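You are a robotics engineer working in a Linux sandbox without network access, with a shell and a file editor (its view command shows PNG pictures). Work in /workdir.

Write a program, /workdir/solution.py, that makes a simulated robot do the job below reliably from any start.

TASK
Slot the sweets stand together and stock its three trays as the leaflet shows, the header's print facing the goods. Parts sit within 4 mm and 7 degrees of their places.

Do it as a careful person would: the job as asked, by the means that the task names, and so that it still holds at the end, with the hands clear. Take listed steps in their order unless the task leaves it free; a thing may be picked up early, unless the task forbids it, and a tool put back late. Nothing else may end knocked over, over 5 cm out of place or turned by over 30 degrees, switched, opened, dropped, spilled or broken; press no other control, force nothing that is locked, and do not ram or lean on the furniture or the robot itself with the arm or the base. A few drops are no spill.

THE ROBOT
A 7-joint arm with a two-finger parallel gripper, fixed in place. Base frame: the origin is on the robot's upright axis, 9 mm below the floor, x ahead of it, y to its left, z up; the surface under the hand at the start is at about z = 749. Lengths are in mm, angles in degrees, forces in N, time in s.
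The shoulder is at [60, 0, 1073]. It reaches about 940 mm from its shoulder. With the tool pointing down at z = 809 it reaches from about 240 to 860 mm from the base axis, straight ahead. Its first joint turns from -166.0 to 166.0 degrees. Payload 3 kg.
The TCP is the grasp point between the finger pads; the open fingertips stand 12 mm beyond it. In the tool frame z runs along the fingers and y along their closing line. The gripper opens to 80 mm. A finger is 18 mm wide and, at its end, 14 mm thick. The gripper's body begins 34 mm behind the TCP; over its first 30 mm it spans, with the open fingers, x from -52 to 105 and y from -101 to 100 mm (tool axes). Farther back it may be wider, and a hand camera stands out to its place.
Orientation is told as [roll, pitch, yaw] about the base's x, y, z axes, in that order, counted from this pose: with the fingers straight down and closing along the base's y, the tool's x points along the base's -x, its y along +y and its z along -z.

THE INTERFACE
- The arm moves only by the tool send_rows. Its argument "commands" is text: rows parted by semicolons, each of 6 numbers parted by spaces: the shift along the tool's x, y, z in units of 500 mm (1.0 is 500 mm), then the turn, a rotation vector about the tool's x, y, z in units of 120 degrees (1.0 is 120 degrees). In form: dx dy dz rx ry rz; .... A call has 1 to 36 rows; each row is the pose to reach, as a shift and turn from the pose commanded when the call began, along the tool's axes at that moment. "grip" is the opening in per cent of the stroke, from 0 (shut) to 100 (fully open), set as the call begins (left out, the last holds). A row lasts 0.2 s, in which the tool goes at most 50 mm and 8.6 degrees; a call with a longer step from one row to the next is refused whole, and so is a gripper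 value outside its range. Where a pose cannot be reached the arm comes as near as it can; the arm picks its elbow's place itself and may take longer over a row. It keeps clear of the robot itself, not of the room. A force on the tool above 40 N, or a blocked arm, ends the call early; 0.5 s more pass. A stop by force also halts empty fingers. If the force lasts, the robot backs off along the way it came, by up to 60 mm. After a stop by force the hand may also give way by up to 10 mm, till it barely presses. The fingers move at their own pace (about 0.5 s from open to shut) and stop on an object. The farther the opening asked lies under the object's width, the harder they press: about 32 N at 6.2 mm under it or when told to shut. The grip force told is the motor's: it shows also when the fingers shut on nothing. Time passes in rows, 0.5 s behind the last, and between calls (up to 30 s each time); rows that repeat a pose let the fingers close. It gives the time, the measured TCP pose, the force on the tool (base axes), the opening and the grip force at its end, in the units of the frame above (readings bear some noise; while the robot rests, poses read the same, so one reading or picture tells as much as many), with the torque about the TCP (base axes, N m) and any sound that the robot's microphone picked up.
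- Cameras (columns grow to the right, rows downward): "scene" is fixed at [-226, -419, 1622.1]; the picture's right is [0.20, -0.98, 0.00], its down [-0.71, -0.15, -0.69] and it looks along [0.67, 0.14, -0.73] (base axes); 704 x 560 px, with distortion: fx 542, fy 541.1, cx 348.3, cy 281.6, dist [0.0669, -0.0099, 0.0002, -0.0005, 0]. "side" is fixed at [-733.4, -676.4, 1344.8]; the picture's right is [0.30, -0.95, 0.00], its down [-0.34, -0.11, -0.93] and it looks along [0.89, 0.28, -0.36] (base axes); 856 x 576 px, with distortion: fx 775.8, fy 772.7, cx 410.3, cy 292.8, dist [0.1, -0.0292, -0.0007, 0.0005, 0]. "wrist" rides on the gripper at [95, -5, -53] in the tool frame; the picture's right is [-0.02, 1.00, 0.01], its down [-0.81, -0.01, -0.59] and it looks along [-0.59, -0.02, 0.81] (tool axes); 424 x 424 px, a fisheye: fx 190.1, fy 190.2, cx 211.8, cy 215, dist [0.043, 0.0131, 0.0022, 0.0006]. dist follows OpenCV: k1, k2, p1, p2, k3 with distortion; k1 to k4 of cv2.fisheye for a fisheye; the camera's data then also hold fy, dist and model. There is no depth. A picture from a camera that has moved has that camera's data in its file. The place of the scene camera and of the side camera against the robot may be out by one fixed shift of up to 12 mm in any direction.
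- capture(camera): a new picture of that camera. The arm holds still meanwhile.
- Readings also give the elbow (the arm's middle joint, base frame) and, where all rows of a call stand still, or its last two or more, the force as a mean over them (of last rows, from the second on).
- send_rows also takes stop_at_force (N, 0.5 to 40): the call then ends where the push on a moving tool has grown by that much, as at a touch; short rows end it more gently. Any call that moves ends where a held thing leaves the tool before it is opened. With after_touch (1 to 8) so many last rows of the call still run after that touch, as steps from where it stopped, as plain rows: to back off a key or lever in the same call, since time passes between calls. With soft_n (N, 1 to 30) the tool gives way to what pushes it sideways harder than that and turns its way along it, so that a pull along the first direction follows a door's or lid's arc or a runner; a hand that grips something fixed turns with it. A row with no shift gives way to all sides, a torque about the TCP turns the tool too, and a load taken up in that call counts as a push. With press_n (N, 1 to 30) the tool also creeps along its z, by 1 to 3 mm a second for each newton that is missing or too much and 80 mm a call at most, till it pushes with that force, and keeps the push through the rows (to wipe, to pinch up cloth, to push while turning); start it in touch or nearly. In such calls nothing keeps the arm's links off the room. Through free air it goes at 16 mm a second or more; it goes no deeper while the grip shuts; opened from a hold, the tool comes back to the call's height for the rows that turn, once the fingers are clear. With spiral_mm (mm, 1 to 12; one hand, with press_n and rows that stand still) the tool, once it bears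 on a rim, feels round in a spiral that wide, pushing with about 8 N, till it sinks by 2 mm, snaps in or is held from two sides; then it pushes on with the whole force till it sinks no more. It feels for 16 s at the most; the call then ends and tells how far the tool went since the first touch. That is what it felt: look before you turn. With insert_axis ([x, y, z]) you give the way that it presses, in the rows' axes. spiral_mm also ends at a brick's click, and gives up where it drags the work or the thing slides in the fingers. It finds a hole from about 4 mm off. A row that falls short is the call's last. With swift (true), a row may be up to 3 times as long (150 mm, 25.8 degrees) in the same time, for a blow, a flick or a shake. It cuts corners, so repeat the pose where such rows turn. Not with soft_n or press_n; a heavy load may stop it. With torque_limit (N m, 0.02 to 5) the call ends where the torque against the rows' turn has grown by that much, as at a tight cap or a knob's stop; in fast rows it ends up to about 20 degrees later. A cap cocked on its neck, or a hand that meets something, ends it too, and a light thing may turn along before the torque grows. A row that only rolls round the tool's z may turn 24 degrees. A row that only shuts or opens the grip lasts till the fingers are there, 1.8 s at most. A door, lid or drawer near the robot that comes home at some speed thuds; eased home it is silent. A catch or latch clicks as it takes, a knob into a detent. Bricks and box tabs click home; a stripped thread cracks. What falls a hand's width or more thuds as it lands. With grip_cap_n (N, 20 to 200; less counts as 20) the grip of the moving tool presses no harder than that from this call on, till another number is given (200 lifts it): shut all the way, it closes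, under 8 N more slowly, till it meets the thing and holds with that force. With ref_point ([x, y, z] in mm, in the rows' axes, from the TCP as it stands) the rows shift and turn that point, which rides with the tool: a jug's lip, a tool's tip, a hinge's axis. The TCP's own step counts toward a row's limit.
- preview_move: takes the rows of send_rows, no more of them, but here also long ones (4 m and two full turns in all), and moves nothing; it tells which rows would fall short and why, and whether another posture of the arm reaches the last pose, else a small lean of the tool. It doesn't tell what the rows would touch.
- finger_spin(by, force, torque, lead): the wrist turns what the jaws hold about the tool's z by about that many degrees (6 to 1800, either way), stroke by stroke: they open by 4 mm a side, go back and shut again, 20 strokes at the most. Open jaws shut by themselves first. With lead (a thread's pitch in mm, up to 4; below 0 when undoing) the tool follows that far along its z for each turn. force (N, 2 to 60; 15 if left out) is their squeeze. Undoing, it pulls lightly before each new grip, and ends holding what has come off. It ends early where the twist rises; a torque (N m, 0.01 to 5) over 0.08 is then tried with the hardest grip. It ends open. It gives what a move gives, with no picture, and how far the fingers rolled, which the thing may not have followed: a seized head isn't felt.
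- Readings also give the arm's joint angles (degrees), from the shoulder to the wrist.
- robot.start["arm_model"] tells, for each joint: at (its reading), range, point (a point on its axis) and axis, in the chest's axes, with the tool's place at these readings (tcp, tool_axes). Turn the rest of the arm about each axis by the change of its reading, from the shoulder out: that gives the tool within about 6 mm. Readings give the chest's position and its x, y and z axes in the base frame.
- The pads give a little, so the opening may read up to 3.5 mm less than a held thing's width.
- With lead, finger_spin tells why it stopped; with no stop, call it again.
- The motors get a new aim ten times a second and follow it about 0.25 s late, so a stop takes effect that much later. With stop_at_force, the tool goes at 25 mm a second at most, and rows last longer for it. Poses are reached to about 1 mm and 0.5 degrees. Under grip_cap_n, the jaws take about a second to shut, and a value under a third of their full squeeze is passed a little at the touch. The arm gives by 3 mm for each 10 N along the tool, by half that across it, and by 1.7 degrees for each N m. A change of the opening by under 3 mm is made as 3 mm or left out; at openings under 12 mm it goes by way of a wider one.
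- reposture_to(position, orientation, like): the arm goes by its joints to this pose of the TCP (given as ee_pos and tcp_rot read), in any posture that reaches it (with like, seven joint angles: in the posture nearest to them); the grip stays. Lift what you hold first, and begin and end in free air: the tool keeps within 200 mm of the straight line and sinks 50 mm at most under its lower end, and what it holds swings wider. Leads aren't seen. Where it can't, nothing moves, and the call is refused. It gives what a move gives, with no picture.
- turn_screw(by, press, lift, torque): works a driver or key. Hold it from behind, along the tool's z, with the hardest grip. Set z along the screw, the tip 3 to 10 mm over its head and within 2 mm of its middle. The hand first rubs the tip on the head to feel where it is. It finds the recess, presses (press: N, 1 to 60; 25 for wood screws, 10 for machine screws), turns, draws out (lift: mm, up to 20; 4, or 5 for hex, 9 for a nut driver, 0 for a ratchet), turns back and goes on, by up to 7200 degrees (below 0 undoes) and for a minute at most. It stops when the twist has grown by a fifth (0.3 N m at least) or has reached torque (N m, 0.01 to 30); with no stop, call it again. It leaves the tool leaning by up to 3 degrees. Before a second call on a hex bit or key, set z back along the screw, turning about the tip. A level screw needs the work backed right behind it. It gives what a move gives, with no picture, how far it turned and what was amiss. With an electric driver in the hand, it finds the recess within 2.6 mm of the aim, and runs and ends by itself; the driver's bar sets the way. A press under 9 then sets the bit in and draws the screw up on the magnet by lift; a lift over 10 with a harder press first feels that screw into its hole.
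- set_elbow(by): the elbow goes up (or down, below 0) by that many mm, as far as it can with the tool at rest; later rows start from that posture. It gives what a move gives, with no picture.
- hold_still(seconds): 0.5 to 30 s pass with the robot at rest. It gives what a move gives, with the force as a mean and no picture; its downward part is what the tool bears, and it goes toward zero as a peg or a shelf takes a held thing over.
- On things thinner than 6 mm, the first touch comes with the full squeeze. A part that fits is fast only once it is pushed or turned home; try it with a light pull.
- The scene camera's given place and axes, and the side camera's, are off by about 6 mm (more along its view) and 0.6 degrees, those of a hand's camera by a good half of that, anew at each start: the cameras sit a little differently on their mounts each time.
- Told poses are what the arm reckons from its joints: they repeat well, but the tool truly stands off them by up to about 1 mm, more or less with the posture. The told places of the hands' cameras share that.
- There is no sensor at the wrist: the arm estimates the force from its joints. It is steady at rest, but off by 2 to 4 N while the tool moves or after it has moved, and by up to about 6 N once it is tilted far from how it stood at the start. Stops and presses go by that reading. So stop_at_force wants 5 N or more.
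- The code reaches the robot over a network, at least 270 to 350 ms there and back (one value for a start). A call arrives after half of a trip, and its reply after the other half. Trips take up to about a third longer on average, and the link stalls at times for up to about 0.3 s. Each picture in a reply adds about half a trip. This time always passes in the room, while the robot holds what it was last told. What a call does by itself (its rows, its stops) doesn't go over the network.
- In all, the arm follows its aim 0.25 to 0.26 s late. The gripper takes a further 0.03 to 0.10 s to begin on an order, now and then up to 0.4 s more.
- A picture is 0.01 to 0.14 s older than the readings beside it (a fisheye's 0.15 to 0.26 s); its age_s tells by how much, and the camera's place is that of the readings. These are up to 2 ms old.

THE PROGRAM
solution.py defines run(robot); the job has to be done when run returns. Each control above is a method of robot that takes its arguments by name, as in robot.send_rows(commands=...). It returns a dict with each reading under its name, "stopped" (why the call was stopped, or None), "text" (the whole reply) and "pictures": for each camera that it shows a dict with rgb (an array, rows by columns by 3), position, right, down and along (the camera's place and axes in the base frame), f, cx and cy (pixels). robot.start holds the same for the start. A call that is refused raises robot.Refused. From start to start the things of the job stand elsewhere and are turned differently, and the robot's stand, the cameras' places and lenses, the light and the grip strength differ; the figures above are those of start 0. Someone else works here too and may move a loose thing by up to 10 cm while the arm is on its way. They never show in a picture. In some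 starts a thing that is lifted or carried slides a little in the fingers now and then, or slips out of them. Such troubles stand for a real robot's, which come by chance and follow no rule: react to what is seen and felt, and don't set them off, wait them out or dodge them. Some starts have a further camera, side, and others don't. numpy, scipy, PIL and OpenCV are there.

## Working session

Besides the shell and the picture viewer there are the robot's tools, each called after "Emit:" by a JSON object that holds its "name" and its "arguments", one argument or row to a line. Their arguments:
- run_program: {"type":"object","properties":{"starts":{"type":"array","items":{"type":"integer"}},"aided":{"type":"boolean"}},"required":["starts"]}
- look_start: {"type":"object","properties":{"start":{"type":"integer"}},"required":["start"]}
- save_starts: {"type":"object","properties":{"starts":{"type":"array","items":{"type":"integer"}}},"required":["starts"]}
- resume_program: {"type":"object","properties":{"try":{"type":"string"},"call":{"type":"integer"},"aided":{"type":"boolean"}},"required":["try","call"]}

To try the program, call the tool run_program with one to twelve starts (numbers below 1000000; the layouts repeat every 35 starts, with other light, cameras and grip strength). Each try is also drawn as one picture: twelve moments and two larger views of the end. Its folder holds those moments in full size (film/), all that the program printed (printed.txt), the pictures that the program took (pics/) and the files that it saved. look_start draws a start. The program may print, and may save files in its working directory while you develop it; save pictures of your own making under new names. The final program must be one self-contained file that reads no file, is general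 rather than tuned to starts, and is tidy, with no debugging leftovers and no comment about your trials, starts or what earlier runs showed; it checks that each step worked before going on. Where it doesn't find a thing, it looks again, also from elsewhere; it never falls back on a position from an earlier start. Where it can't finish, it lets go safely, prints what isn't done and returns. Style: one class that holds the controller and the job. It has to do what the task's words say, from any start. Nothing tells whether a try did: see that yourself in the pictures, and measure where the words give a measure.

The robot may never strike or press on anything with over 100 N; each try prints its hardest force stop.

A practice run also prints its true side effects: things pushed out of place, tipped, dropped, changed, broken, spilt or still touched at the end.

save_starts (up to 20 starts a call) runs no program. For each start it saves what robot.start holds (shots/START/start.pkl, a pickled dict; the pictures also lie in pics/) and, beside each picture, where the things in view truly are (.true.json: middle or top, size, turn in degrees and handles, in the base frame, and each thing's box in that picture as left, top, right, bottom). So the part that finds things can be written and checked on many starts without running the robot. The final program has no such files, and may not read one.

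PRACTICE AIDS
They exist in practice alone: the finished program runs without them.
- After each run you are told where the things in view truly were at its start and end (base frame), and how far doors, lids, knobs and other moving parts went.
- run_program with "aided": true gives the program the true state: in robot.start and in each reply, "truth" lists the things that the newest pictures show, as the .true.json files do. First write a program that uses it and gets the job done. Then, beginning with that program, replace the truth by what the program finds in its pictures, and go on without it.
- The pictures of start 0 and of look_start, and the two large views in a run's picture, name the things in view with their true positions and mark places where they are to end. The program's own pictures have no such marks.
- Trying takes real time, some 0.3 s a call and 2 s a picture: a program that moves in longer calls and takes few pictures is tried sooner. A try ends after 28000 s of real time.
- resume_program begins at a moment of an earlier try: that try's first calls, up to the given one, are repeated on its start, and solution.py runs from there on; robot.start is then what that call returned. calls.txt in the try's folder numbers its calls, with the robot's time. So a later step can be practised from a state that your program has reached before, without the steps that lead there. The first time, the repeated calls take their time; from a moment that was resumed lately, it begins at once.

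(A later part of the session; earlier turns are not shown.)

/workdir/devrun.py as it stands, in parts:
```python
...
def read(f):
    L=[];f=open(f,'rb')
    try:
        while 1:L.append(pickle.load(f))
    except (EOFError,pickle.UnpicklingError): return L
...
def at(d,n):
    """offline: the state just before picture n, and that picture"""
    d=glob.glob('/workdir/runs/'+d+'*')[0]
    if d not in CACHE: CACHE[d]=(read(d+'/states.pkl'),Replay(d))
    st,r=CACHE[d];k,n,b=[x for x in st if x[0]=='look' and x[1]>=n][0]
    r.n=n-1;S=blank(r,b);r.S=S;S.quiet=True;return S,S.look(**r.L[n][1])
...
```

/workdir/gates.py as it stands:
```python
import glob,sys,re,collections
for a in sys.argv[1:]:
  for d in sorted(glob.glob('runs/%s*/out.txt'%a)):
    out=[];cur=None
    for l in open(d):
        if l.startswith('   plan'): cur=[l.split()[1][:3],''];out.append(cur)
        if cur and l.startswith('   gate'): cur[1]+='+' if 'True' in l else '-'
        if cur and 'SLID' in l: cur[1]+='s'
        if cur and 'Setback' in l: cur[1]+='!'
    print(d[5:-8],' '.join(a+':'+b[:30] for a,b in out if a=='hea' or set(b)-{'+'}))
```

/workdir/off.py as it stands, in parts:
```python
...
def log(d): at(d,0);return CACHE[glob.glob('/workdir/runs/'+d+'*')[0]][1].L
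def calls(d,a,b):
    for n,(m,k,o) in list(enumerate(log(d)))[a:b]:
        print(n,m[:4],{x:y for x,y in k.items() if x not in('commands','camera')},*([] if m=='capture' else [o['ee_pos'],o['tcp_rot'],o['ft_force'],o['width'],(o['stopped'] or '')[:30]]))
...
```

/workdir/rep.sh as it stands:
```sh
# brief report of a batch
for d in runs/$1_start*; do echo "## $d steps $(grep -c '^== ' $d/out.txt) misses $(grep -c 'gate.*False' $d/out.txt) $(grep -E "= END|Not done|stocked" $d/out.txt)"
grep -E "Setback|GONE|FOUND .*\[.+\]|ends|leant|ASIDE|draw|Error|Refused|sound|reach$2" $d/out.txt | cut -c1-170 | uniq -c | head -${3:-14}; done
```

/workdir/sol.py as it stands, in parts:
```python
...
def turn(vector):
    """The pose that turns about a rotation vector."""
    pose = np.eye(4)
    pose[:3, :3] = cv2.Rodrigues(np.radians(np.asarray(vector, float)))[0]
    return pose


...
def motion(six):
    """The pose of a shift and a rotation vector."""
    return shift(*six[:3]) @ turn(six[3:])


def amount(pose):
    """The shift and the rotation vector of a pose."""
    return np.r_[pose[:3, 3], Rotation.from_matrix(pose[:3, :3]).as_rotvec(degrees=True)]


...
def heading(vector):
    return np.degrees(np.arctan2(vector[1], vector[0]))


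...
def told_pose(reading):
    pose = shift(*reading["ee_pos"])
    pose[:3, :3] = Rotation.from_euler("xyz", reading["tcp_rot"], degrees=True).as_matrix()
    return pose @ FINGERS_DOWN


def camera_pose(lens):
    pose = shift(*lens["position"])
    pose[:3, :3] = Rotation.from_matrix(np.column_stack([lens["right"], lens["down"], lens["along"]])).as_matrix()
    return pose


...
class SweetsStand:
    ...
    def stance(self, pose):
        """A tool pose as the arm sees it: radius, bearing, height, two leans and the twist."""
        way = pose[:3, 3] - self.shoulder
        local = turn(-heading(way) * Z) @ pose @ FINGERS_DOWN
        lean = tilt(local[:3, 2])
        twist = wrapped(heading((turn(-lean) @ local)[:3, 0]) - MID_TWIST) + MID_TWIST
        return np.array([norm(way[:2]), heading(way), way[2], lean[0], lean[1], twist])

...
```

Emit:
{"name": "run_program", "arguments": {
  "starts": [16,17,18,19,20,21,22,23,24,25],
  "aided": true
}}

```text
start 16: the program ran to its end; ended at 1208 s after 509 calls; force stops 0; side effects: none; picture: runs/022_start16/film.png
truly, at the start (base frame, mm): side board middle [151.0, 758.0, 827.0], turned 75.0 degrees; side board middle [159.0, 790.0, 827.0], turned 75.0 degrees; white stand tray middle [26.0, 705.0, 747.0], turned -36.0 degrees; mint gum pack middle [721.0, 188.0, 766.0], turned 31.0 degrees; mint gum pack middle [447.0, 551.0, 766.0], turned -142.0 degrees; lemon drop pack middle [508.0, 143.0, 766.0], turned 167.0 degrees; cherry drop pack middle [677.0, 409.0, 766.0], turned -29.0 degrees; cherry drop pack middle [497.0, 69.0, 766.0], turned -157.0 degrees; black stand tray middle [129.0, 392.0, 747.0], turned 143.0 degrees; hazelnut tube middle [528.0, 347.0, 773.0], turned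 -58.0 degrees; peanut tube middle [475.0, 425.0, 773.0], turned -124.0 degrees; raisin tube middle [614.0, 257.0, 773.0], turned 42.0 degrees; peanut tube middle [474.0, 202.0, 773.0], turned -45.0 degrees; hazelnut tube middle [373.0, 312.0, 773.0], turned -2.0 degrees; brown stand tray middle [-87.0, 636.0, 747.0], turned 157.0 degrees; rose delight pack middle [494.0, 696.0, 773.0], turned 76.0 degrees
truly, at the end (base frame, mm): side board middle [343.0, 444.0, 826.0], turned -40.0 degrees; side board middle [166.0, 590.0, 826.0], turned -40.0 degrees; white stand tray middle [215.0, 469.0, 776.0], turned -40.0 degrees; mint gum pack middle [150.0, 523.0, 798.0], turned 141.0 degrees; mint gum pack middle [183.0, 496.0, 798.0], turned 141.0 degrees; lemon drop pack middle [214.0, 468.0, 798.0], turned -39.0 degrees; cherry drop pack middle [280.0, 415.0, 798.0], turned 141.0 degrees; cherry drop pack middle [247.0, 441.0, 798.0], turned -39.0 degrees; black stand tray middle [246.0, 507.0, 804.0], turned 140.0 degrees; hazelnut tube middle [182.0, 561.0, 834.0], turned -18.0 degrees; peanut tube middle [214.0, 534.0, 834.0], turned 115.0 degrees; raisin tube middle [247.0, 506.0, 834.0], turned 113.0 degrees; peanut tube middle [278.0, 480.0, 834.0], turned -65.0 degrees; hazelnut tube middle [311.0, 452.0, 834.0], turned 38.0 degrees; brown stand tray middle [277.0, 545.0, 832.0], turned 140.0 degrees; rose delight pack middle [216.0, 596.0, 862.0], turned -40.0 degrees

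start 17: the program ran to its end; ended at 1046 s after 439 calls; force stops 0; side effects: none; picture: runs/022_start17/film.png
truly, at the start (base frame, mm): side board middle [510.0, 594.0, 823.0], turned 27.0 degrees; side board middle [540.0, 609.0, 823.0], turned 27.0 degrees; white stand tray middle [236.0, 590.0, 743.0], turned -37.0 degrees; mint gum pack middle [667.0, 444.0, 761.0], turned 52.0 degrees; mint gum pack middle [639.0, -111.0, 761.0], turned -66.0 degrees; lemon drop pack middle [396.0, 152.0, 761.0], turned 49.0 degrees; cherry drop pack middle [753.0, 1.0, 761.0], turned -32.0 degrees; cherry drop pack middle [370.0, 226.0, 761.0], turned 128.0 degrees; black stand tray middle [359.0, 623.0, 743.0], turned 125.0 degrees; hazelnut tube middle [908.0, 36.0, 769.0], turned -123.0 degrees; peanut tube middle [727.0, 83.0, 769.0], turned -153.0 degrees; raisin tube middle [450.0, 67.0, 769.0], turned 81.0 degrees; peanut tube middle [760.0, 252.0, 769.0], turned 83.0 degrees; hazelnut tube middle [579.0, 7.0, 769.0], turned 137.0 degrees; brown stand tray middle [239.0, 441.0, 743.0], turned -53.0 degrees; rose delight pack middle [656.0, -211.0, 769.0], turned 2.0 degrees
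truly, at the end (base frame, mm): side board middle [573.0, 212.0, 822.0], turned -64.0 degrees; side board middle [472.0, 420.0, 822.0], turned -64.0 degrees; white stand tray middle [466.0, 289.0, 771.0], turned -64.0 degrees; mint gum pack middle [429.0, 365.0, 795.0], turned 116.0 degrees; mint gum pack middle [447.0, 327.0, 795.0], turned 116.0 degrees; lemon drop pack middle [466.0, 288.0, 795.0], turned 116.0 degrees; cherry drop pack middle [484.0, 251.0, 795.0], turned 117.0 degrees; cherry drop pack middle [503.0, 212.0, 795.0], turned 116.0 degrees; black stand tray middle [511.0, 310.0, 800.0], turned 116.0 degrees; hazelnut tube middle [547.0, 232.0, 831.0], turned -37.0 degrees; peanut tube middle [493.0, 349.0, 831.0], turned -98.0 degrees; raisin tube middle [511.0, 309.0, 831.0], turned 138.0 degrees; peanut tube middle [529.0, 272.0, 831.0], turned -101.0 degrees; hazelnut tube middle [474.0, 388.0, 831.0], turned -178.0 degrees; brown stand tray middle [555.0, 332.0, 828.0], turned -64.0 degrees; rose delight pack middle [521.0, 405.0, 858.0], turned -64.0 degrees

start 18: the program ran to its end; ended at 1496 s after 635 calls; force stops 1, the hardest at 40 N; side effects: none; picture: runs/022_start18/film.png
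truly, at the start (base frame, mm): side board middle [608.0, 388.0, 824.0], turned 6.0 degrees; side board middle [641.0, 391.0, 824.0], turned 6.0 degrees; white stand tray middle [245.0, 383.0, 746.0], turned -81.0 degrees; mint gum pack middle [687.0, -67.0, 764.0], turned -1.0 degrees; mint gum pack middle [385.0, -106.0, 764.0], turned 86.0 degrees; lemon drop pack middle [488.0, -208.0, 764.0], turned 46.0 degrees; cherry drop pack middle [505.0, -273.0, 764.0], turned 159.0 degrees; cherry drop pack middle [317.0, 67.0, 764.0], turned -24.0 degrees; black stand tray middle [444.0, 472.0, 746.0], turned 104.0 degrees; hazelnut tube middle [557.0, -457.0, 771.0], turned 23.0 degrees; peanut tube middle [542.0, -360.0, 771.0], turned -135.0 degrees; raisin tube middle [473.0, -430.0, 771.0], turned 166.0 degrees; peanut tube middle [472.0, -97.0, 771.0], turned -131.0 degrees; hazelnut tube middle [722.0, 199.0, 771.0], turned -4.0 degrees; brown stand tray middle [354.0, 378.0, 746.0], turned -78.0 degrees; rose delight pack middle [670.0, 28.0, 771.0], turned -148.0 degrees
truly, at the end (base frame, mm): side board middle [434.0, 201.0, 823.0], turned 109.0 degrees; side board middle [510.0, -14.0, 823.0], turned 109.0 degrees; white stand tray middle [530.0, 115.0, 774.0], turned 109.0 degrees; mint gum pack middle [558.0, 37.0, 796.0], turned -71.0 degrees; mint gum pack middle [544.0, 76.0, 796.0], turned -70.0 degrees; lemon drop pack middle [530.0, 115.0, 796.0], turned -71.0 degrees; cherry drop pack middle [515.0, 155.0, 796.0], turned 110.0 degrees; cherry drop pack middle [502.0, 195.0, 796.0], turned 110.0 degrees; black stand tray middle [484.0, 99.0, 802.0], turned -71.0 degrees; hazelnut tube middle [456.0, 179.0, 832.0], turned 132.0 degrees;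 peanut tube middle [470.0, 138.0, 832.0], turned 65.0 degrees; raisin tube middle [484.0, 99.0, 832.0], turned -75.0 degrees; peanut tube middle [498.0, 60.0, 832.0], turned -32.0 degrees; hazelnut tube middle [511.0, 20.0, 832.0], turned 165.0 degrees; brown stand tray middle [438.0, 81.0, 830.0], turned 109.0 degrees; rose delight pack middle [465.0, 8.0, 859.0], turned -71.0 degrees

start 19: the program ran to its end; ended at 954 s after 402 calls; force stops 0; side effects: none; picture: runs/022_start19/film.png
truly, at the start (base frame, mm): side board middle [181.0, 736.0, 826.0], turned 42.0 degrees; side board middle [206.0, 758.0, 826.0], turned 42.0 degrees; white stand tray middle [45.0, 481.0, 746.0], turned -39.0 degrees; mint gum pack middle [510.0, 257.0, 765.0], turned 104.0 degrees; mint gum pack middle [735.0, 85.0, 765.0], turned -78.0 degrees; lemon drop pack middle [789.0, 195.0, 765.0], turned 178.0 degrees; cherry drop pack middle [627.0, 298.0, 765.0], turned 102.0 degrees; cherry drop pack middle [534.0, 158.0, 765.0], turned 23.0 degrees; black stand tray middle [84.0, 709.0, 746.0], turned 149.0 degrees; hazelnut tube middle [663.0, 451.0, 772.0], turned 25.0 degrees; peanut tube middle [692.0, -58.0, 772.0], turned -29.0 degrees; raisin tube middle [249.0, 371.0, 772.0], turned 92.0 degrees; peanut tube middle [632.0, 40.0, 772.0], turned -61.0 degrees; hazelnut tube middle [632.0, 226.0, 772.0], turned 65.0 degrees; brown stand tray middle [53.0, 595.0, 746.0], turned 140.0 degrees; rose delight pack middle [720.0, 297.0, 772.0], turned -102.0 degrees
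truly, at the end (base frame, mm): side board middle [501.0, 376.0, 825.0], turned -44.0 degrees; side board middle [335.0, 535.0, 825.0], turned -44.0 degrees; white stand tray middle [375.0, 410.0, 775.0], turned -44.0 degrees; mint gum pack middle [345.0, 439.0, 798.0], turned 136.0 degrees; mint gum pack middle [315.0, 469.0, 798.0], turned -44.0 degrees; lemon drop pack middle [375.0, 410.0, 798.0], turned -44.0 degrees; cherry drop pack middle [437.0, 350.0, 798.0], turned -44.0 degrees; cherry drop pack middle [406.0, 381.0, 798.0], turned 136.0 degrees; black stand tray middle [409.0, 446.0, 803.0], turned 136.0 degrees; hazelnut tube middle [470.0, 388.0, 833.0], turned 72.0 degrees; peanut tube middle [378.0, 476.0, 834.0], turned 65.0 degrees; raisin tube middle [409.0, 447.0, 834.0], turned 120.0 degrees; peanut tube middle [440.0, 417.0, 833.0], turned -54.0 degrees; hazelnut tube middle [348.0, 505.0, 834.0], turned 101.0 degrees; brown stand tray middle [442.0, 482.0, 831.0], turned 136.0 degrees; rose delight pack middle [500.0, 426.0, 861.0], turned -44.0 degrees

start 20: the program ran to its end; ended at 1045 s after 448 calls; force stops 0; side effects: none; picture: runs/022_start20/film.png
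truly, at the start (base frame, mm): side board middle [91.0, 737.0, 828.0], turned 44.0 degrees; side board middle [116.0, 761.0, 828.0], turned 44.0 degrees; white stand tray middle [-36.0, 604.0, 747.0], turned -60.0 degrees; mint gum pack middle [557.0, 247.0, 765.0], turned -73.0 degrees; mint gum pack middle [442.0, 582.0, 765.0], turned 1.0 degrees; lemon drop pack middle [547.0, 411.0, 765.0], turned -16.0 degrees; cherry drop pack middle [517.0, 341.0, 765.0], turned 88.0 degrees; cherry drop pack middle [487.0, 475.0, 765.0], turned -89.0 degrees; black stand tray middle [40.0, 669.0, 747.0], turned -49.0 degrees; hazelnut tube middle [400.0, 130.0, 773.0], turned -173.0 degrees; peanut tube middle [401.0, 259.0, 773.0], turned -157.0 degrees; raisin tube middle [486.0, 400.0, 773.0], turned 41.0 degrees; peanut tube middle [538.0, 164.0, 773.0], turned -76.0 degrees; hazelnut tube middle [717.0, 158.0, 773.0], turned 121.0 degrees; brown stand tray middle [175.0, 359.0, 747.0], turned 143.0 degrees; rose delight pack middle [497.0, 49.0, 773.0], turned -135.0 degrees
truly, at the end (base frame, mm): side board middle [384.0, 440.0, 827.0], turned -29.0 degrees; side board middle [178.0, 555.0, 827.0], turned -29.0 degrees; white stand tray middle [250.0, 441.0, 776.0], turned -29.0 degrees; mint gum pack middle [174.0, 484.0, 799.0], turned -29.0 degrees; mint gum pack middle [212.0, 463.0, 799.0], turned -29.0 degrees; lemon drop pack middle [250.0, 441.0, 799.0], turned 151.0 degrees; cherry drop pack middle [287.0, 420.0, 799.0], turned 151.0 degrees; cherry drop pack middle [326.0, 399.0, 799.0], turned 151.0 degrees; black stand tray middle [274.0, 486.0, 805.0], turned -29.0 degrees; hazelnut tube middle [350.0, 444.0, 836.0], turned -171.0 degrees;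 peanut tube middle [313.0, 464.0, 836.0], turned -96.0 degrees; raisin tube middle [274.0, 486.0, 836.0], turned 123.0 degrees; peanut tube middle [236.0, 507.0, 836.0], turned 5.0 degrees; hazelnut tube middle [198.0, 528.0, 836.0], turned -179.0 degrees; brown stand tray middle [298.0, 530.0, 834.0], turned -29.0 degrees; rose delight pack middle [226.0, 569.0, 864.0], turned 151.0 degrees

start 21: the program ran to its end; ended at 1490 s after 574 calls; force stops 0; side effects: none; picture: runs/022_start21/film.png
truly, at the start (base frame, mm): side board middle [485.0, 468.0, 840.0], turned 12.0 degrees; side board middle [518.0, 475.0, 840.0], turned 12.0 degrees; white stand tray middle [287.0, 443.0, 759.0], turned -77.0 degrees; mint gum pack middle [450.0, -89.0, 777.0], turned -109.0 degrees; mint gum pack middle [593.0, -81.0, 777.0], turned 4.0 degrees; lemon drop pack middle [659.0, -79.0, 777.0], turned -138.0 degrees; cherry drop pack middle [538.0, -98.0, 777.0], turned -14.0 degrees; cherry drop pack middle [304.0, -13.0, 777.0], turned -15.0 degrees; black stand tray middle [372.0, 443.0, 759.0], turned -72.0 degrees; hazelnut tube middle [677.0, 160.0, 785.0], turned 113.0 degrees; peanut tube middle [357.0, -36.0, 785.0], turned 40.0 degrees; raisin tube middle [694.0, -344.0, 785.0], turned -61.0 degrees; peanut tube middle [622.0, -184.0, 785.0], turned -95.0 degrees; hazelnut tube middle [446.0, -208.0, 785.0], turned -146.0 degrees; brown stand tray middle [228.0, 375.0, 759.0], turned -77.0 degrees; rose delight pack middle [385.0, -202.0, 785.0], turned 140.0 degrees
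truly, at the end (base frame, mm): side board middle [494.0, 25.0, 839.0], turned 105.0 degrees; side board middle [435.0, 251.0, 839.0], turned 105.0 degrees; white stand tray middle [525.0, 156.0, 787.0], turned -75.0 degrees; mint gum pack middle [536.0, 115.0, 811.0], turned -76.0 degrees; mint gum pack middle [547.0, 72.0, 811.0], turned -76.0 degrees; lemon drop pack middle [525.0, 157.0, 811.0], turned -75.0 degrees; cherry drop pack middle [504.0, 240.0, 811.0], turned 104.0 degrees; cherry drop pack middle [516.0, 197.0, 811.0], turned 104.0 degrees; black stand tray middle [477.0, 142.0, 816.0], turned -76.0 degrees; hazelnut tube middle [499.0, 58.0, 847.0], turned -83.0 degrees; peanut tube middle [467.0, 185.0, 847.0], turned 125.0 degrees; raisin tube middle [477.0, 142.0, 847.0], turned -61.0 degrees; peanut tube middle [488.0, 100.0, 847.0], turned -11.0 degrees; hazelnut tube middle [456.0, 226.0, 847.0], turned 173.0 degrees; brown stand tray middle [429.0, 129.0, 845.0], turned -75.0 degrees; rose delight pack middle [408.0, 208.0, 876.0], turned -76.0 degrees

start 22: the program ran to its end; ended at 1053 s after 424 calls; force stops 0; side effects: none; picture: runs/022_start22/film.png
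truly, at the start (base frame, mm): side board middle [578.0, 291.0, 828.0], turned 22.0 degrees; side board middle [608.0, 303.0, 828.0], turned 22.0 degrees; white stand tray middle [378.0, 319.0, 748.0], turned -90.0 degrees; mint gum pack middle [670.0, -349.0, 766.0], turned -9.0 degrees; mint gum pack middle [651.0, -273.0, 766.0], turned -160.0 degrees; lemon drop pack middle [295.0, -58.0, 766.0], turned -6.0 degrees; cherry drop pack middle [369.0, -366.0, 766.0], turned 72.0 degrees; cherry drop pack middle [285.0, 64.0, 766.0], turned 152.0 degrees; black stand tray middle [306.0, 324.0, 748.0], turned -91.0 degrees; hazelnut tube middle [395.0, -291.0, 774.0], turned -104.0 degrees; peanut tube middle [544.0, -234.0, 774.0], turned -150.0 degrees; raisin tube middle [445.0, -439.0, 774.0], turned 29.0 degrees; peanut tube middle [424.0, -177.0, 774.0], turned 26.0 degrees; hazelnut tube middle [650.0, -176.0, 774.0], turned -95.0 degrees; brown stand tray middle [461.0, 359.0, 748.0], turned -78.0 degrees; rose delight pack middle [534.0, -396.0, 773.0], turned -103.0 degrees
truly, at the end (base frame, mm): side board middle [452.0, 163.0, 827.0], turned -66.0 degrees; side board middle [545.0, -49.0, 827.0], turned -66.0 degrees; white stand tray middle [441.0, 31.0, 776.0], turned 114.0 degrees; mint gum pack middle [423.0, 71.0, 799.0], turned -66.0 degrees; mint gum pack middle [406.0, 109.0, 799.0], turned -66.0 degrees; lemon drop pack middle [440.0, 31.0, 799.0], turned -65.0 degrees; cherry drop pack middle [458.0, -7.0, 799.0], turned 113.0 degrees; cherry drop pack middle [475.0, -47.0, 799.0], turned 114.0 degrees; black stand tray middle [486.0, 51.0, 805.0], turned 114.0 degrees; hazelnut tube middle [521.0, -28.0, 835.0], turned 1.0 degrees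; peanut tube middle [469.0, 90.0, 835.0], turned -58.0 degrees; raisin tube middle [486.0, 51.0, 835.0], turned 143.0 degrees; peanut tube middle [503.0, 12.0, 835.0], turned 40.0 degrees; hazelnut tube middle [452.0, 129.0, 835.0], turned -61.0 degrees; brown stand tray middle [531.0, 72.0, 833.0], turned 114.0 degrees; rose delight pack middle [563.0, 0.0, 863.0], turned -67.0 degrees

start 23: the program ran to its end; ended at 1277 s after 534 calls; force stops 0; side effects: none; picture: runs/022_start23/film.png
truly, at the start (base frame, mm): side board middle [647.0, 406.0, 824.0], turned 2.0 degrees; side board middle [680.0, 407.0, 824.0], turned 2.0 degrees; white stand tray middle [493.0, 500.0, 743.0], turned -80.0 degrees; mint gum pack middle [331.0, 126.0, 762.0], turned 40.0 degrees; mint gum pack middle [370.0, 17.0, 762.0], turned 115.0 degrees; lemon drop pack middle [382.0, -44.0, 762.0], turned -33.0 degrees; cherry drop pack middle [394.0, -283.0, 762.0], turned 141.0 degrees; cherry drop pack middle [584.0, -54.0, 762.0], turned 83.0 degrees; black stand tray middle [323.0, 472.0, 743.0], turned -92.0 degrees; hazelnut tube middle [600.0, -318.0, 769.0], turned -72.0 degrees; peanut tube middle [658.0, -197.0, 769.0], turned -43.0 degrees; raisin tube middle [475.0, -246.0, 769.0], turned -172.0 degrees; peanut tube middle [727.0, -156.0, 769.0], turned -137.0 degrees; hazelnut tube middle [478.0, -83.0, 769.0], turned -149.0 degrees; brown stand tray middle [392.0, 504.0, 743.0], turned -90.0 degrees; rose delight pack middle [725.0, 87.0, 769.0], turned 48.0 degrees
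truly, at the end (base frame, mm): side board middle [535.0, 260.0, 823.0], turned 103.0 degrees; side board middle [588.0, 34.0, 823.0], turned 103.0 degrees; white stand tray middle [623.0, 163.0, 772.0], turned -77.0 degrees; mint gum pack middle [633.0, 120.0, 795.0], turned 102.0 degrees; mint gum pack middle [642.0, 79.0, 795.0], turned 103.0 degrees; lemon drop pack middle [623.0, 162.0, 795.0], turned 103.0 degrees; cherry drop pack middle [614.0, 204.0, 795.0], turned -77.0 degrees; cherry drop pack middle [603.0, 247.0, 795.0], turned 104.0 degrees; black stand tray middle [574.0, 151.0, 800.0], turned -77.0 degrees; hazelnut tube middle [593.0, 67.0, 831.0], turned 121.0 degrees; peanut tube middle [584.0, 108.0, 831.0], turned 40.0 degrees; raisin tube middle [575.0, 152.0, 831.0], turned -88.0 degrees; peanut tube middle [565.0, 193.0, 831.0], turned 6.0 degrees; hazelnut tube middle [554.0, 234.0, 831.0], turned -47.0 degrees; brown stand tray middle [527.0, 138.0, 829.0], turned -77.0 degrees; rose delight pack middle [545.0, 60.0, 859.0], turned 103.0 degrees

start 24: the program ran to its end; ended at 1422 s after 533 calls; force stops 0; side effects: none; picture: runs/022_start24/film.png
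truly, at the start (base frame, mm): side board middle [459.0, 637.0, 837.0], turned 40.0 degrees; side board middle [485.0, 659.0, 837.0], turned 40.0 degrees; white stand tray middle [354.0, 619.0, 754.0], turned -43.0 degrees; mint gum pack middle [670.0, 248.0, 773.0], turned 63.0 degrees; mint gum pack middle [591.0, 137.0, 773.0], turned -46.0 degrees; lemon drop pack middle [593.0, 26.0, 773.0], turned 115.0 degrees; cherry drop pack middle [633.0, 472.0, 773.0], turned -140.0 degrees; cherry drop pack middle [730.0, 111.0, 773.0], turned -172.0 degrees; black stand tray middle [279.0, 567.0, 754.0], turned 127.0 degrees; hazelnut tube middle [685.0, -149.0, 781.0], turned -171.0 degrees; peanut tube middle [633.0, 201.0, 781.0], turned 80.0 degrees; raisin tube middle [347.0, 271.0, 781.0], turned -17.0 degrees; peanut tube middle [699.0, 21.0, 781.0], turned -8.0 degrees; hazelnut tube middle [847.0, 97.0, 781.0], turned -141.0 degrees; brown stand tray middle [227.0, 477.0, 754.0], turned -66.0 degrees; rose delight pack middle [339.0, 334.0, 781.0], turned 158.0 degrees
truly, at the end (base frame, mm): side board middle [552.0, 253.0, 836.0], turned -60.0 degrees; side board middle [431.0, 459.0, 836.0], turned -60.0 degrees; white stand tray middle [437.0, 321.0, 784.0], turned -59.0 degrees; mint gum pack middle [414.0, 359.0, 808.0], turned -60.0 degrees; mint gum pack middle [391.0, 397.0, 808.0], turned -59.0 degrees; lemon drop pack middle [438.0, 320.0, 808.0], turned -59.0 degrees; cherry drop pack middle [481.0, 245.0, 808.0], turned 121.0 degrees; cherry drop pack middle [459.0, 283.0, 808.0], turned -59.0 degrees; black stand tray middle [481.0, 348.0, 813.0], turned 120.0 degrees; hazelnut tube middle [436.0, 425.0, 845.0], turned -110.0 degrees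; peanut tube middle [503.0, 310.0, 845.0], turned 1.0 degrees; raisin tube middle [481.0, 347.0, 845.0], turned 14.0 degrees; peanut tube middle [458.0, 386.0, 845.0], turned 62.0 degrees; hazelnut tube middle [525.0, 272.0, 845.0], turned -59.0 degrees; brown stand tray middle [524.0, 376.0, 842.0], turned -60.0 degrees; rose delight pack middle [565.0, 305.0, 874.0], turned 118.0 degrees

start 25: the program ran to its end; ended at 1095 s after 472 calls; force stops 1, the hardest at 40 N; side effects: none; picture: runs/022_start25/film.png
truly, at the start (base frame, mm): side board middle [546.0, 451.0, 836.0], turned -16.0 degrees; side board middle [580.0, 441.0, 836.0], turned -16.0 degrees; white stand tray middle [294.0, 373.0, 752.0], turned 104.0 degrees; mint gum pack middle [308.0, -59.0, 771.0], turned -129.0 degrees; mint gum pack middle [358.0, -190.0, 771.0], turned -85.0 degrees; lemon drop pack middle [360.0, -409.0, 771.0], turned 160.0 degrees; cherry drop pack middle [491.0, -34.0, 771.0], turned -80.0 degrees; cherry drop pack middle [573.0, -207.0, 771.0], turned 14.0 degrees; black stand tray middle [459.0, 468.0, 752.0], turned 91.0 degrees; hazelnut tube middle [657.0, -305.0, 779.0], turned -121.0 degrees; peanut tube middle [544.0, -50.0, 779.0], turned 5.0 degrees; raisin tube middle [503.0, -217.0, 779.0], turned -42.0 degrees; peanut tube middle [687.0, 83.0, 779.0], turned -141.0 degrees; hazelnut tube middle [551.0, -291.0, 779.0], turned 26.0 degrees; brown stand tray middle [380.0, 446.0, 752.0], turned -83.0 degrees; rose delight pack middle [600.0, -103.0, 778.0], turned 161.0 degrees
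truly, at the end (base frame, mm): side board middle [477.0, 36.0, 835.0], turned -85.0 degrees; side board middle [456.0, 277.0, 835.0], turned -85.0 degrees; white stand tray middle [401.0, 150.0, 781.0], turned 95.0 degrees; mint gum pack middle [398.0, 195.0, 806.0], turned 95.0 degrees; mint gum pack middle [395.0, 239.0, 806.0], turned -85.0 degrees; lemon drop pack middle [401.0, 151.0, 806.0], turned -85.0 degrees; cherry drop pack middle [410.0, 60.0, 806.0], turned -85.0 degrees; cherry drop pack middle [406.0, 105.0, 806.0], turned 95.0 degrees; black stand tray middle [452.0, 154.0, 811.0], turned 95.0 degrees; hazelnut tube middle [444.0, 243.0, 844.0], turned -66.0 degrees; peanut tube middle [448.0, 200.0, 844.0], turned 29.0 degrees; raisin tube middle [452.0, 155.0, 844.0], turned 34.0 degrees; peanut tube middle [456.0, 110.0, 844.0], turned 3.0 degrees; hazelnut tube middle [460.0, 65.0, 844.0], turned 101.0 degrees; brown stand tray middle [504.0, 160.0, 841.0], turned -85.0 degrees; rose delight pack middle [497.0, 244.0, 873.0], turned 95.0 degrees
```

```bash
cd /workdir && sh rep.sh 022 "" 12
```

```text
## runs/022_start16 steps 22 misses 19 The stand is built and stocked.
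== END @509 t=1208 cpu=132
      1    draw [ -5. -38.   0.   0.   0.   0.] 36
      1 ASIDE rose pack True
      1 Setback: the header does not go in
## runs/022_start17 steps 22 misses 7 The stand is built and stocked.
== END @439 t=1046 cpu=124
      1 ASIDE mint pack True
      1    ends [1.3 9.5]
## runs/022_start18 steps 25 misses 48 The stand is built and stocked.
== END @635 t=1495 cpu=157
      1 ASIDE cherry pack True
      1   !260 [-3.0, -2.2, 0.1] ['the forearm leant on something, up to 43 N', 'hardest press of base, trunk or arm so far: 41 N', 'stops so far: 2, the hardest at 40 N', 'stopp
      1 Setback: something is in the way of the mint pack
      1 Setback: the rose pack does not go in
      1 GONE [('rose pack', [671.0, 28.0])] 518
      1 Setback: things have moved round the rose pack
## runs/022_start19 steps 22 misses 0 The stand is built and stocked.
== END @402 t=954 cpu=117
## runs/022_start20 steps 22 misses 7 The stand is built and stocked.
== END @448 t=1045 cpu=123
      1 ASIDE mint pack True
      1    ends [6.1 2.3]
## runs/022_start21 steps 30 misses 0 The stand is built and stocked.
== END @574 t=1490 cpu=203
      1 ASIDE pistachio pack True
      1 ASIDE cherry pack True
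      1 Setback: the raisin tube slipped out
      1 FOUND True [('raisin tube', [640.8, -101.6, 765.2, -179.8, 89.4, 46.5])]
      1 Setback: the hazelnut tube slipped out
      1 FOUND True [('hazelnut tube', [488.4, -159.0, 764.3, 0.3, 89.5, -67.1])]
      1 ASIDE raisin tube True
      1 ASIDE hazelnut tube True
      1 Setback: the pistachio pack slipped out
      1 FOUND True [('pistachio pack', [626.6, 276.2, 764.4, 135.3, 89.6, 30.0])]
      2 ASIDE pistachio pack True
      1 Setback: the pistachio pack slipped out
## runs/022_start22 steps 22 misses 3 The stand is built and stocked.
== END @424 t=1053 cpu=118
## runs/022_start23 steps 27 misses 19 The stand is built and stocked.
== END @534 t=1277 cpu=146
      1 GONE [('brown tray', [391.0, 503.0])] 140
      1 Setback: things have moved round the brown tray
      1 GONE [('brown tray', [391.0, 503.0])] 147
      1 FOUND True [('brown tray', [331.2, 523.4, 732.2, 0.0, 0.0, -0.6])]
      1 Setback: things have moved round the header
      1 ASIDE cherry pack True
      1 ASIDE cherry pack False
      1 Setback: cannot get hold of the cherry pack
## runs/022_start24 steps 32 misses 6 Not done: pistachio pack
== END @533 t=1421 cpu=253
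      1 ASIDE cherry pack True
      1 Setback: the side board slipped out
      1 ASIDE mint pack True
      1 Setback: the hazelnut tube slipped out
      1 FOUND True [('hazelnut tube', [654.0, 146.4, 759.4, -0.1, 89.6, 172.6])]
      2 ASIDE hazelnut tube True
      1 ASIDE pistachio pack False
      1 Setback: cannot get hold of the pistachio pack
      1 ASIDE pistachio pack False
      1 Setback: cannot get hold of the pistachio pack
      1 ASIDE pistachio pack False
      1 Setback: cannot get hold of the pistachio pack
## runs/022_start25 steps 25 misses 6 The stand is built and stocked.
== END @472 t=1094 cpu=120
      1 ASIDE mint pack True
      1 ASIDE pistachio pack True
      1 ASIDE rose pack True
```

```bash
cd /workdir && ls runs/022_start16; python3 gates.py 022 | cut -c1-260; grep -A26 "== header" runs/022_start16/out.txt | cut -c1-130 | head -34; echo; grep -B3 -A3 '!260' runs/022_start18/out.txt | cut -c1-200; grep -E -B3 -A3 "hardest" runs/022_start25/out.txt | cut -c1-200 | head -12
```

```text
calls.txt
film
film.png
log.pkl
out.txt
pics
printed.txt
solution.py
states.pkl
022_start16 ros:s sid:-+ whi:s++ bla:s++ hea:++-s-----------------+++!+++s+ lem:s+
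022_start17 sid:s+s hea:++++ che:s+ che:-+ pea:s+ pea:s+ haz:s+ ros:-s--+ pis:--+ pis:-+
022_start18 sid:----+ hea:s++-s----------++ min:! min:s+ ros:s-----------s----------! ros:! ros:s----------s-+ pis:-s+
022_start19 hea:+++s++ min:s+
022_start20 whi:s++ bla:s++ hea:s++++ min:s--+ che:s+ haz:s+ pea:s+ haz:s+ ros:-----+
022_start21 sid:s+ whi:s++ bla:s++ bro:s++ hea:++++ min:s+ lem:s+ che:s+ haz:s+ rai:! haz:! ros:s+ pis:s+ pis:! ros:s+ pis:s pis:! pis:s+
022_start22 bla:s++ bro:s+-+ hea:++s+++ min:s+ min:s+ lem:s+ che:s+ pea:s+ rai:s+ haz:s+ ros:-s+ ros:s-+
022_start23 sid:s+ sid:-s-+ whi:s+-+ bla:s++ bro:! hea:! hea:s++------------++ min:s+ min:s+ lem:s+ che:s+ che:s+ haz:s+ pea:s+ ros:s+ pis:-+ pis:s+ ros:+! che:s---+
022_start24 che:s sid:s+ sid:! bla:s++ bro:s++ hea:ss++++ che:s+ che:s+ min:s min:s+ pea:s+ haz:! ros:-----+ pis:s+ pis:s+ ros:s-+!!!!!
022_start25 sid:--+ whi:s++s+s++ bla:s++ bro:s++ hea:s+s+s+s+--s+s++ min:s+ che:s+ che:s+ min:s min:s+ haz:s+ ros:s+ pis:s+ ros:s--s+
== header @166 t=424 cpu=67
   plan header cost 5.5 open 18/10 rise 0.0 [0.0, 28.2, 85.4, 0.0, 0.0, 90.0] [791.0, 81.0, -246.0, -0.0, 0.0, -95.0]
   fit pick [169] header q0.94 [0.3, 1.9, 0.0, 0.0, 0.0, -0.0]
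   width 3.7 3.8 29.1
   gate [122   0] [0. 0.] True [ 0.2  0.2 -4.8] 1.3
   gate [-122    0] [0. 0.] True [ 0.7 -0.1 -4.6] 2.6
   gate [122  25] [0. 0.] False [ 1.1  0.4 -1.5] 8.7
   SLID 185 [-0.0, 0.2, 1.2, 0.2, -1.2, 0.0]
   gate [122  25] [0. 0.] False [ 0.9 -0.1 -1.3] 4.5
   gate [122  25] [-0.7  0.7] False [ 0.3  0.  -1.7] 3.1
   gate [122  25] [ 0.1 -1.4] False [ 0.7  0.9 -1.6] 1.9
   gate [122  25] [1.1 1.4] False [ 0.9 -0.2 -1.5] 5.0
   gate [122  25] [-2.  -0.3] False [ 0.   0.5 -1.7] 4.0
   gate [122  25] [ 1.9 -1.2] False [ 1.1 -0.9 -2. ] 4.5
   gate [122  25] [-0.6  2.4] False [ 0.5  0.6 -1.9] 3.7
   gate [122  25] [-1.2 -2.3] False [-0.4  0.4 -1.9] 2.9
   gate [122  25] [2.7 1. ] False [ 1.4 -0.3 -1.9] 5.6
   gate [122  25] [-2.8  1.1] False [-0.1  0.1 -2. ] 3.2
   gate [122  25] [ 1.3 -2.9] False [ 0.3  0.7 -2.1] 4.2
   gate [122  25] [1.  3.2] False [ 1.1 -0.  -2.4] 3.3
   gate [122  25] [-3.  -1.7] False [-0.1  0.9 -2.1] 4.9
   gate [122  25] [ 3.5 -0.8] False [ 1.9 -1.1 -2.5] 2.7
   gate [122  25] [-2.2  3.1] False [-0.  -1.  -2.1] 2.5
   gate [122  25] [-0.5 -3.8] False [ 0.6 -0.4 -1.9] 3.5
   gate [122  25] [3.1 2.6] False [ 2.3 -0.7 -2. ] 3.7
   gate [122  25] [-4.1  0.2] True [-0.7 -0.3 -2.8] 4.2
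  !239 [0.4, -0.3, -2.3] ['stopped in row 10: F']

   sits mint pack [1.04 0.92 0.47 0.5 ] [-1.  -0.5  0. ] [0.1 0.1]
== mint pack @254 t=619 cpu=80
   plan mint pack cost 10.9 open 18/10 rise 3.8 [0.0, 0.0, 52.0, 0.0, 0.0, -90.0] [342.0, -18.0, -285.0, -0.0, 0.0, -76.0]
  !260 [-3.0, -2.2, 0.1] ['the forearm leant on something, up to 43 N', 'hardest press of base, trunk or arm so far: 41 N', 'stops so far: 2, the hardest at 40 N', 'stopped in row 10: the arm was bloc
Setback: something is in the way of the mint pack
UNWIND [79.3, 25.0, -83.1, 161.0, 60.2, 29.0, 33.8]
FOUND True []
   off [ 0.3  0.1 -0.3  0.   0.3 -0.5] [1.6, 1.1, 9.4]
  !52 [-2.5, 0.3, 7.7] ['stopped in row 14: F']
   press 8.0 [ 363.    5. -277.   -0.    0.    1.] [-0.   0.3  0.4] [-2.5, 0.3, 7.7]
  !53 [0.2, 0.7, 1.8] ['stops so far: 1, the hardest at 40 N', 'stopped in row 2: the force on the tool passed its limit at 40 N (the readings are from after the stop)']
   sits side board [0.99 0.64 0.74 0.61] [-0.1  0.  -0. ] [ 0.4 -0. ]
== side board @57 t=160 cpu=47
   plan side board cost 11.7 open 18/10 rise 0.0 [76.4, 0.0, 170.7, 0.0, 0.0, 0.0] [746.0, 44.0, -157.0, -0.0, 0.0, 30.0]
   width 5.7 6.0 29.0
   gate [0 0] [0. 0.] True [ 0.9  0.5 -4.3] 5.6
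   off [ 2.   0.6 -0.3 -0.1 -0.   0.5] [3.1, 0.2, 12.1]
  !75 [-0.8, 0.5, 0.3] ['stops so far: 1, the hardest at 40 N', 'stopped in row 14: F']
   press 2.1 [ 431.   39. -277.   -0.    0.  -34.] [-0.3  0.8  0.8] [-0.8, 0.5, 0.3]
```

```bash
cd /workdir && cat > t1.py <<'E'
from off import *
L=log('022_start18');S=at('022_start18',250)[0]
for n in (252,255,256,258,260):
    o=L[n][2]
    if 'joint angles' in o: print(n,o['joint angles'],S.stance(told_pose(o)).round(),round(norm(o['elbow']-S.arm(told_pose(o))[2])))
print([l for l in L[256][2]['text'].split('\n') if 'allow' in l],L[0][2]['arm_model']['range'])
calls('022_start25',50,55);print(log('022_start25')[52][2]['text'][-420:])
E
python3 t1.py
cat > t2.py <<'E'
import glob,re,sys
for d in sorted(glob.glob('runs/019*/out.txt')+glob.glob('runs/022*/out.txt')):
    cur=None;out=[]
    for l in open(d):
        if l.startswith('   plan'):
            v=[float(x) for x in re.findall(r'-?\d+\.\d*',l.split('rise')[1])];cur=[l.split()[1],v[5],v[6],v[7],v[10:13],[]];out.append(cur)
        if cur and l.startswith('   gate'):
            g=re.findall(r'\[([^\]]*)\]',l);cur[-1].append((g[0].split(),[float(x) for x in g[2].split()],'True' in l))
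    for c in out:
        if c[0]=='header' and c[-1]:
            G=[g for g in c[-1] if g[0]==['122','25']]
            print(d[5:-8],c[1:5],' '.join('%.1f%s'%(g[1][0],'+' if g[2] else '') for g in G[:14]))
E
python3 t2.py
```

```text
252 [56.9, 35.3, -49.3, 128.8, 38.0, 42.2, -39.8] [ 500.    5. -263.   -3.    8.   15.] 143
255 [61.5, 29.6, -55.3, 129.9, 31.6, 45.6, -35.9] [ 501.    4. -220.   -3.    8.   15.] 128
256 [102.9, 43.1, -112.9, 161.3, 52.1, 53.1, 38.2] [ 342.  -18. -147.    0.    0.  -75.] 216
258 [79.7, 26.3, -83.1, 161.1, 61.2, 30.1, 33.0] [ 342.  -18. -241.   -0.    0.  -75.] 164
260 [67.1, 25.9, -69.3, 159.1, 67.4, 26.4, 28.3] [ 345.  -18. -265.    0.   -0.  -76.] 162
["joints allow a turn about the tool's z of: [90.0, -270.0]"] [[-164.0, 164.0], [-99.0, 99.0], [-164.0, 164.0], [6.0, 174.0], [-164.0, 164.0], [-33.0, 179.0], [-209.0, 119.0]]
50 send {} [422.3, 29.5, 825.9] [0.0, -0.2, 5.2] [1.0, 1.1, -1.3] 16.1 
51 send {'grip': 0.0} [422.5, 29.7, 826.0] [0.0, -0.2, 5.2] [1.0, 1.0, -1.3] 0.0 
52 send {'stop_at_force': 25} [421.8, 29.9, 796.9] [0.1, -0.1, 5.2] [-2.5, 0.3, 7.7] 0.0 stopped in row 14: the force o
53 send {} [421.8, 29.8, 797.1] [0.1, -0.1, 5.2] [0.2, 0.7, 1.8] 0.0 stopped in row 2: the force on
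54 send {} [497.9, 255.1, 1035.9] [0.1, -0.1, 5.2] [1.7, -1.2, 0.2] 0.0 
er_force: 22.5
joint angles: [-25.6, 11.2, 23.8, 160.5, -25.8, 10.1, 18.1]
elbow: [196.9, -27.9, 1368.0]
joints allow a turn about the tool's z of: [170.0, -260.0]
chest position: [0.0, -0.2, 1073.1]
chest axes: [[1.0, 0.0, 0.0], [0.0, 1.0, 0.0001], [0.0, -0.0001, 1.0]]
stopped in row 14: the force on the tool changed by as much as was asked; the commanded pose now lies on the row's line, as far along as the tool got
019_start10 [-20.0, -90.0, 839.0, [14.0, -14.0, 44.0]] 0.2+ 0.5+
019_start11 [-30.0, -90.0, 846.0, [22.0, -20.0, 47.0]] 0.3+ 0.4+ 0.6 1.1 1.4 -0.2 1.8 0.3 0.6 1.8 -0.2 1.6 1.7 -0.7
019_start13 [0.0, -90.0, 777.0, [-0.0, 0.0, 64.0]] 0.3+
019_start14 [0.0, 90.0, 764.0, [-0.0, -0.0, -105.0]] 0.2 0.2 -0.4 0.5 0.7 -0.8 0.5 -0.2 -0.6 0.7 -0.9 -0.3 0.0 -1.2
019_start15 [-20.0, -90.0, 820.0, [16.0, -12.0, 52.0]] -0.4+
019_start8 [0.0, -90.0, 776.0, [-0.0, 0.0, 38.0]] -0.1+
022_start16 [0.0, 90.0, 791.0, [-0.0, 0.0, -95.0]] 1.1 0.9 0.3 0.7 0.9 0.0 1.1 0.5 -0.4 1.4 -0.1 0.3 1.1 -0.1
022_start17 [0.0, 90.0, 786.0, [-0.0, 0.0, -110.0]] 0.5+
022_start18 [0.0, -90.0, 742.0, [-0.0, 0.0, 61.0]] -1.4 -1.0 -1.1 -1.5 -1.3 -1.8 0.3 -1.3 -1.1 0.2 -1.2 0.2+
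022_start19 [0.0, -90.0, 782.0, [-0.0, 0.0, 55.0]] -0.2+ -0.1+
022_start20 [0.0, -90.0, 790.0, [-0.0, 0.0, 50.0]] 0.4+
022_start21 [0.0, -90.0, 705.0, [-0.0, 0.0, 55.0]] 0.1+
022_start22 [0.0, -90.0, 666.0, [-0.0, 0.0, 81.0]] -0.4+
022_start23 [0.0, -90.0, 769.0, [0.0, 0.0, 60.0]] 0.3 -0.7 -0.6 -0.6 -0.6 -2.0 0.3 -0.2 -1.1 0.1 -0.6 1.0 1.1+
022_start24 [0.0, 90.0, 796.0, [-0.0, -0.0, -101.0]] 0.6+
022_start25 [0.0, -90.0, 724.0, [-0.0, 0.0, 34.0]] 0.0+ 0.5+ -0.3+ 0.7+
```

```bash
cd /workdir && cat > t1.py <<'E'
from off import *
import collections
R=collections.defaultdict(list)
for d in sorted(glob.glob('runs/022*')):
    L=[(m,k,{a:b for a,b in o.items() if a!='pictures'},o.get('pictures')) for m,k,o in read(d+'/log.pkl')]
    mount=inv(told_pose(L[0][2]))@camera_pose(L[0][3]['wrist'])
    for n,(m,k,o,_) in enumerate(L):
        if m=='send_rows' and k.get('stop_at_force') in(9.0,11.0,15.0) and isinstance(k['stop_at_force'],float) and L[n-1][0]=='capture' and not o['stopped']:
            T0=camera_pose(L[n-1][3]['wrist'])@inv(mount);Tt=told_pose(L[n-2][2])
            row=np.array(k['commands'].split(';')[-1].split(),float)*ROW_UNITS
            G=T0@motion(row);T1=told_pose(o);F=turn(heading(T0[:3,3])*Z)[:3,:3]
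            prev='feel' if 'stop_at_force' in L[n-2][1] else 'lift'
            load='load' if o['ft_force'][2]>5.5 else 'free'
            rot=lambda A,B:amount(A@inv(B))[3:]@F
            R[prev,load].append(np.r_[(T1-G)[:3,3]@F,rot(T1,G),(T0-Tt)[:3,3]@F])
            if d[-2:] in('18','23') and k['stop_at_force']==11 and prev=='lift' and 190<n<215: print(d[-2:],n,((G-T0)[:3,3]).round(2),((T1-G)[:3,3]).round(2),amount(T1@inv(G))[3:].round(2),o['ft_force'])
for k,v in R.items(): print(k,len(v),np.mean(v,0).round(2),np.std(v,0).round(2))
E
python3 t1.py
```

```text
18 199 [-0.  1. -7.] [ 1.11 -0.07  4.5 ] [ 0.87 -0.14  0.36] [-3.0, -3.2, 8.2]
18 202 [-0. -1. -9.] [0.32 0.51 3.09] [1.24 0.14 0.05] [0.1, -1.2, 5.7]
18 205 [-1. -1. -9.] [0.65 0.54 3.03] [ 1.29  0.02 -0.16] [0.3, -1.0, 6.1]
18 208 [ -2.  -1. -10.] [0.77 0.41 3.59] [ 1.08 -0.2  -0.22] [-0.2, 0.0, 6.9]
18 211 [-0. -0. -8.] [0.36 0.71 2.64] [1.09 0.26 0.03] [-1.4, -0.1, 6.0]
18 214 [-2. -2. -9.] [1.32 0.03 2.27] [1.01 0.31 0.29] [-0.1, -1.6, 3.2]
23 199 [ 1. -0. -8.] [0.3  0.49 3.62] [ 0.71  0.14 -0.05] [-1.8, -0.3, 4.6]
23 205 [-0.  0. -7.] [0.45 0.53 3.84] [ 0.5   0.2  -0.06] [-4.7, -0.3, 4.9]
23 208 [ 0. -0. -9.] [ 0.85 -0.08  4.25] [ 0.59 -0.04 -0.07] [-1.2, -0.8, 6.4]
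23 211 [  2.   1. -10.] [ 0.54 -0.47  2.51] [ 0.25 -0.28 -0.  ] [-0.9, -0.1, 1.4]
23 214 [-2.  0. -9.] [ 0.74 -0.17  3.61] [ 0.67  0.   -0.03] [-1.1, 2.0, 4.8]
('lift', 'free') 55 [ 0.38  0.07  2.21  0.18 -0.1   0.02 -0.08 -0.04 -0.02] [0.49 0.44 1.49 0.44 0.24 0.12 0.22 0.23 0.29]
('feel', 'free') 243 [ 0.09  0.07  0.24  0.01 -0.02  0.01 -0.09 -0.06 -0.04] [0.41 0.4  0.57 0.19 0.15 0.11 0.24 0.26 0.22]
('feel', 'load') 12 [ 0.85 -0.03  3.27  0.09  0.01 -0.07 -0.19 -0.   -0.17] [0.37 0.37 0.85 0.31 0.21 0.1  0.21 0.14 0.2 ]
('lift', 'load') 17 [ 0.6   0.02  3.07  0.37 -0.1   0.05 -0.17 -0.04  0.04] [0.64 0.31 0.75 0.49 0.24 0.13 0.22 0.2  0.22]
```

```bash
cd /workdir && cat > t2.py <<'E'
import glob,re,sys
for d in sorted(glob.glob('runs/019*/out.txt')+glob.glob('runs/022*/out.txt')):
    cur=None;out=[]
    for l in open(d):
        if l.startswith('=='): n=l.split('@')[1].split()[0]
        if l.startswith('   plan'):
            v=[float(x) for x in re.findall(r'-?\d+\.\d*',l.split('rise')[1])];cur=[l.split()[1],n,int(v[3]),int(v[5]),int(v[6]),[int(x) for x in v[10:13]],[]];out.append(cur)
        if cur and l.startswith('   gate'):
            g=re.findall(r'\[([^\]]*)\]',l);g=[float(x) for x in g[2].split()];cur[-1].append('%.1f,%.1f,%.0f%s'%(*g,'+'*('True' in l)))
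        if cur and 'SLID' in l: v=eval(l[l.index('['):]);cur[-1].append('S(%.0f,%.0f,%.0f°)'%(v[0],v[2],v[4]))
    for c in out:
        if c[0] in('rose','pistachio') and sum(x[0]!='S' for x in c[-1])>2: print(d[5:-8],*c[:6],' '.join(c[-1][:16]))
E
python3 t2.py
```

```text
019_start15 rose 351 56 -35 180 [5, 35, 172] S(-0,-0,1°) 0.7,0.1,-0 0.4,0.1,-0 0.5,0.4,0 1.2,-0.9,-0 1.3,1.4,-0 0.1,-0.2,0 1.8,-0.0,-0 S(0,0,-0°) -0.3,1.2,-4+
022_start17 rose 349 58 -35 0 [32, 13, 112] 1.4,0.8,-0 S(-0,-1,-2°) -0.2,0.4,-0 -0.5,0.7,-0 0.8,-0.7,-4+
022_start17 pistachio 377 74 -8 0 [8, -2, 75] 1.4,-0.1,-0 1.7,0.6,-1 -0.8,-0.2,-4+
022_start18 rose 428 56 46 180 [40, 23, -60] S(0,-0,-2°) -0.5,0.3,-1 -0.3,-0.4,-0 -0.9,0.6,-1 -0.9,-0.7,-1 0.6,1.5,-1 -2.4,0.1,-1 -0.4,-0.1,-2 -0.2,1.6,-2 -0.5,-1.0,1 1.0,0.5,-2 -1.1,0.5,-2 S(0,-1,3°) 0.1,-1.8,1 0.6,2.2,-1 -1.8,-0.8,-2
022_start18 rose 526 56 46 180 [40, 23, -60] S(0,-0,-2°) -0.7,-0.7,-0 -0.5,0.5,-0 -1.0,-0.1,-1 -0.5,-1.0,-1 -0.3,1.5,-1 -1.4,-0.1,-2 0.9,-0.5,-1 -0.7,1.0,-2 -0.2,-1.4,-2 1.1,0.7,-2 S(-0,0,8°) -2.5,1.2,-0 -0.1,-0.9,-5+
022_start20 rose 362 59 -35 0 [28, 22, 128] 0.3,0.4,-0 1.5,0.5,-0 -0.3,0.2,-0 0.8,-0.3,-0 1.6,1.2,-0 -1.5,-0.7,-4+
022_start24 rose 419 60 -35 0 [33, 11, 108] 0.6,-0.2,-0 0.9,0.5,-0 0.6,0.8,-0 0.1,-0.3,-0 1.0,1.4,-0 -1.0,-0.1,-5+
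022_start25 rose 446 78 -8 0 [4, -7, 30] S(-0,-1,-0°) 0.9,-0.4,0 1.3,-0.1,-1 S(-0,-0,2°) 0.3,0.5,-4+
```

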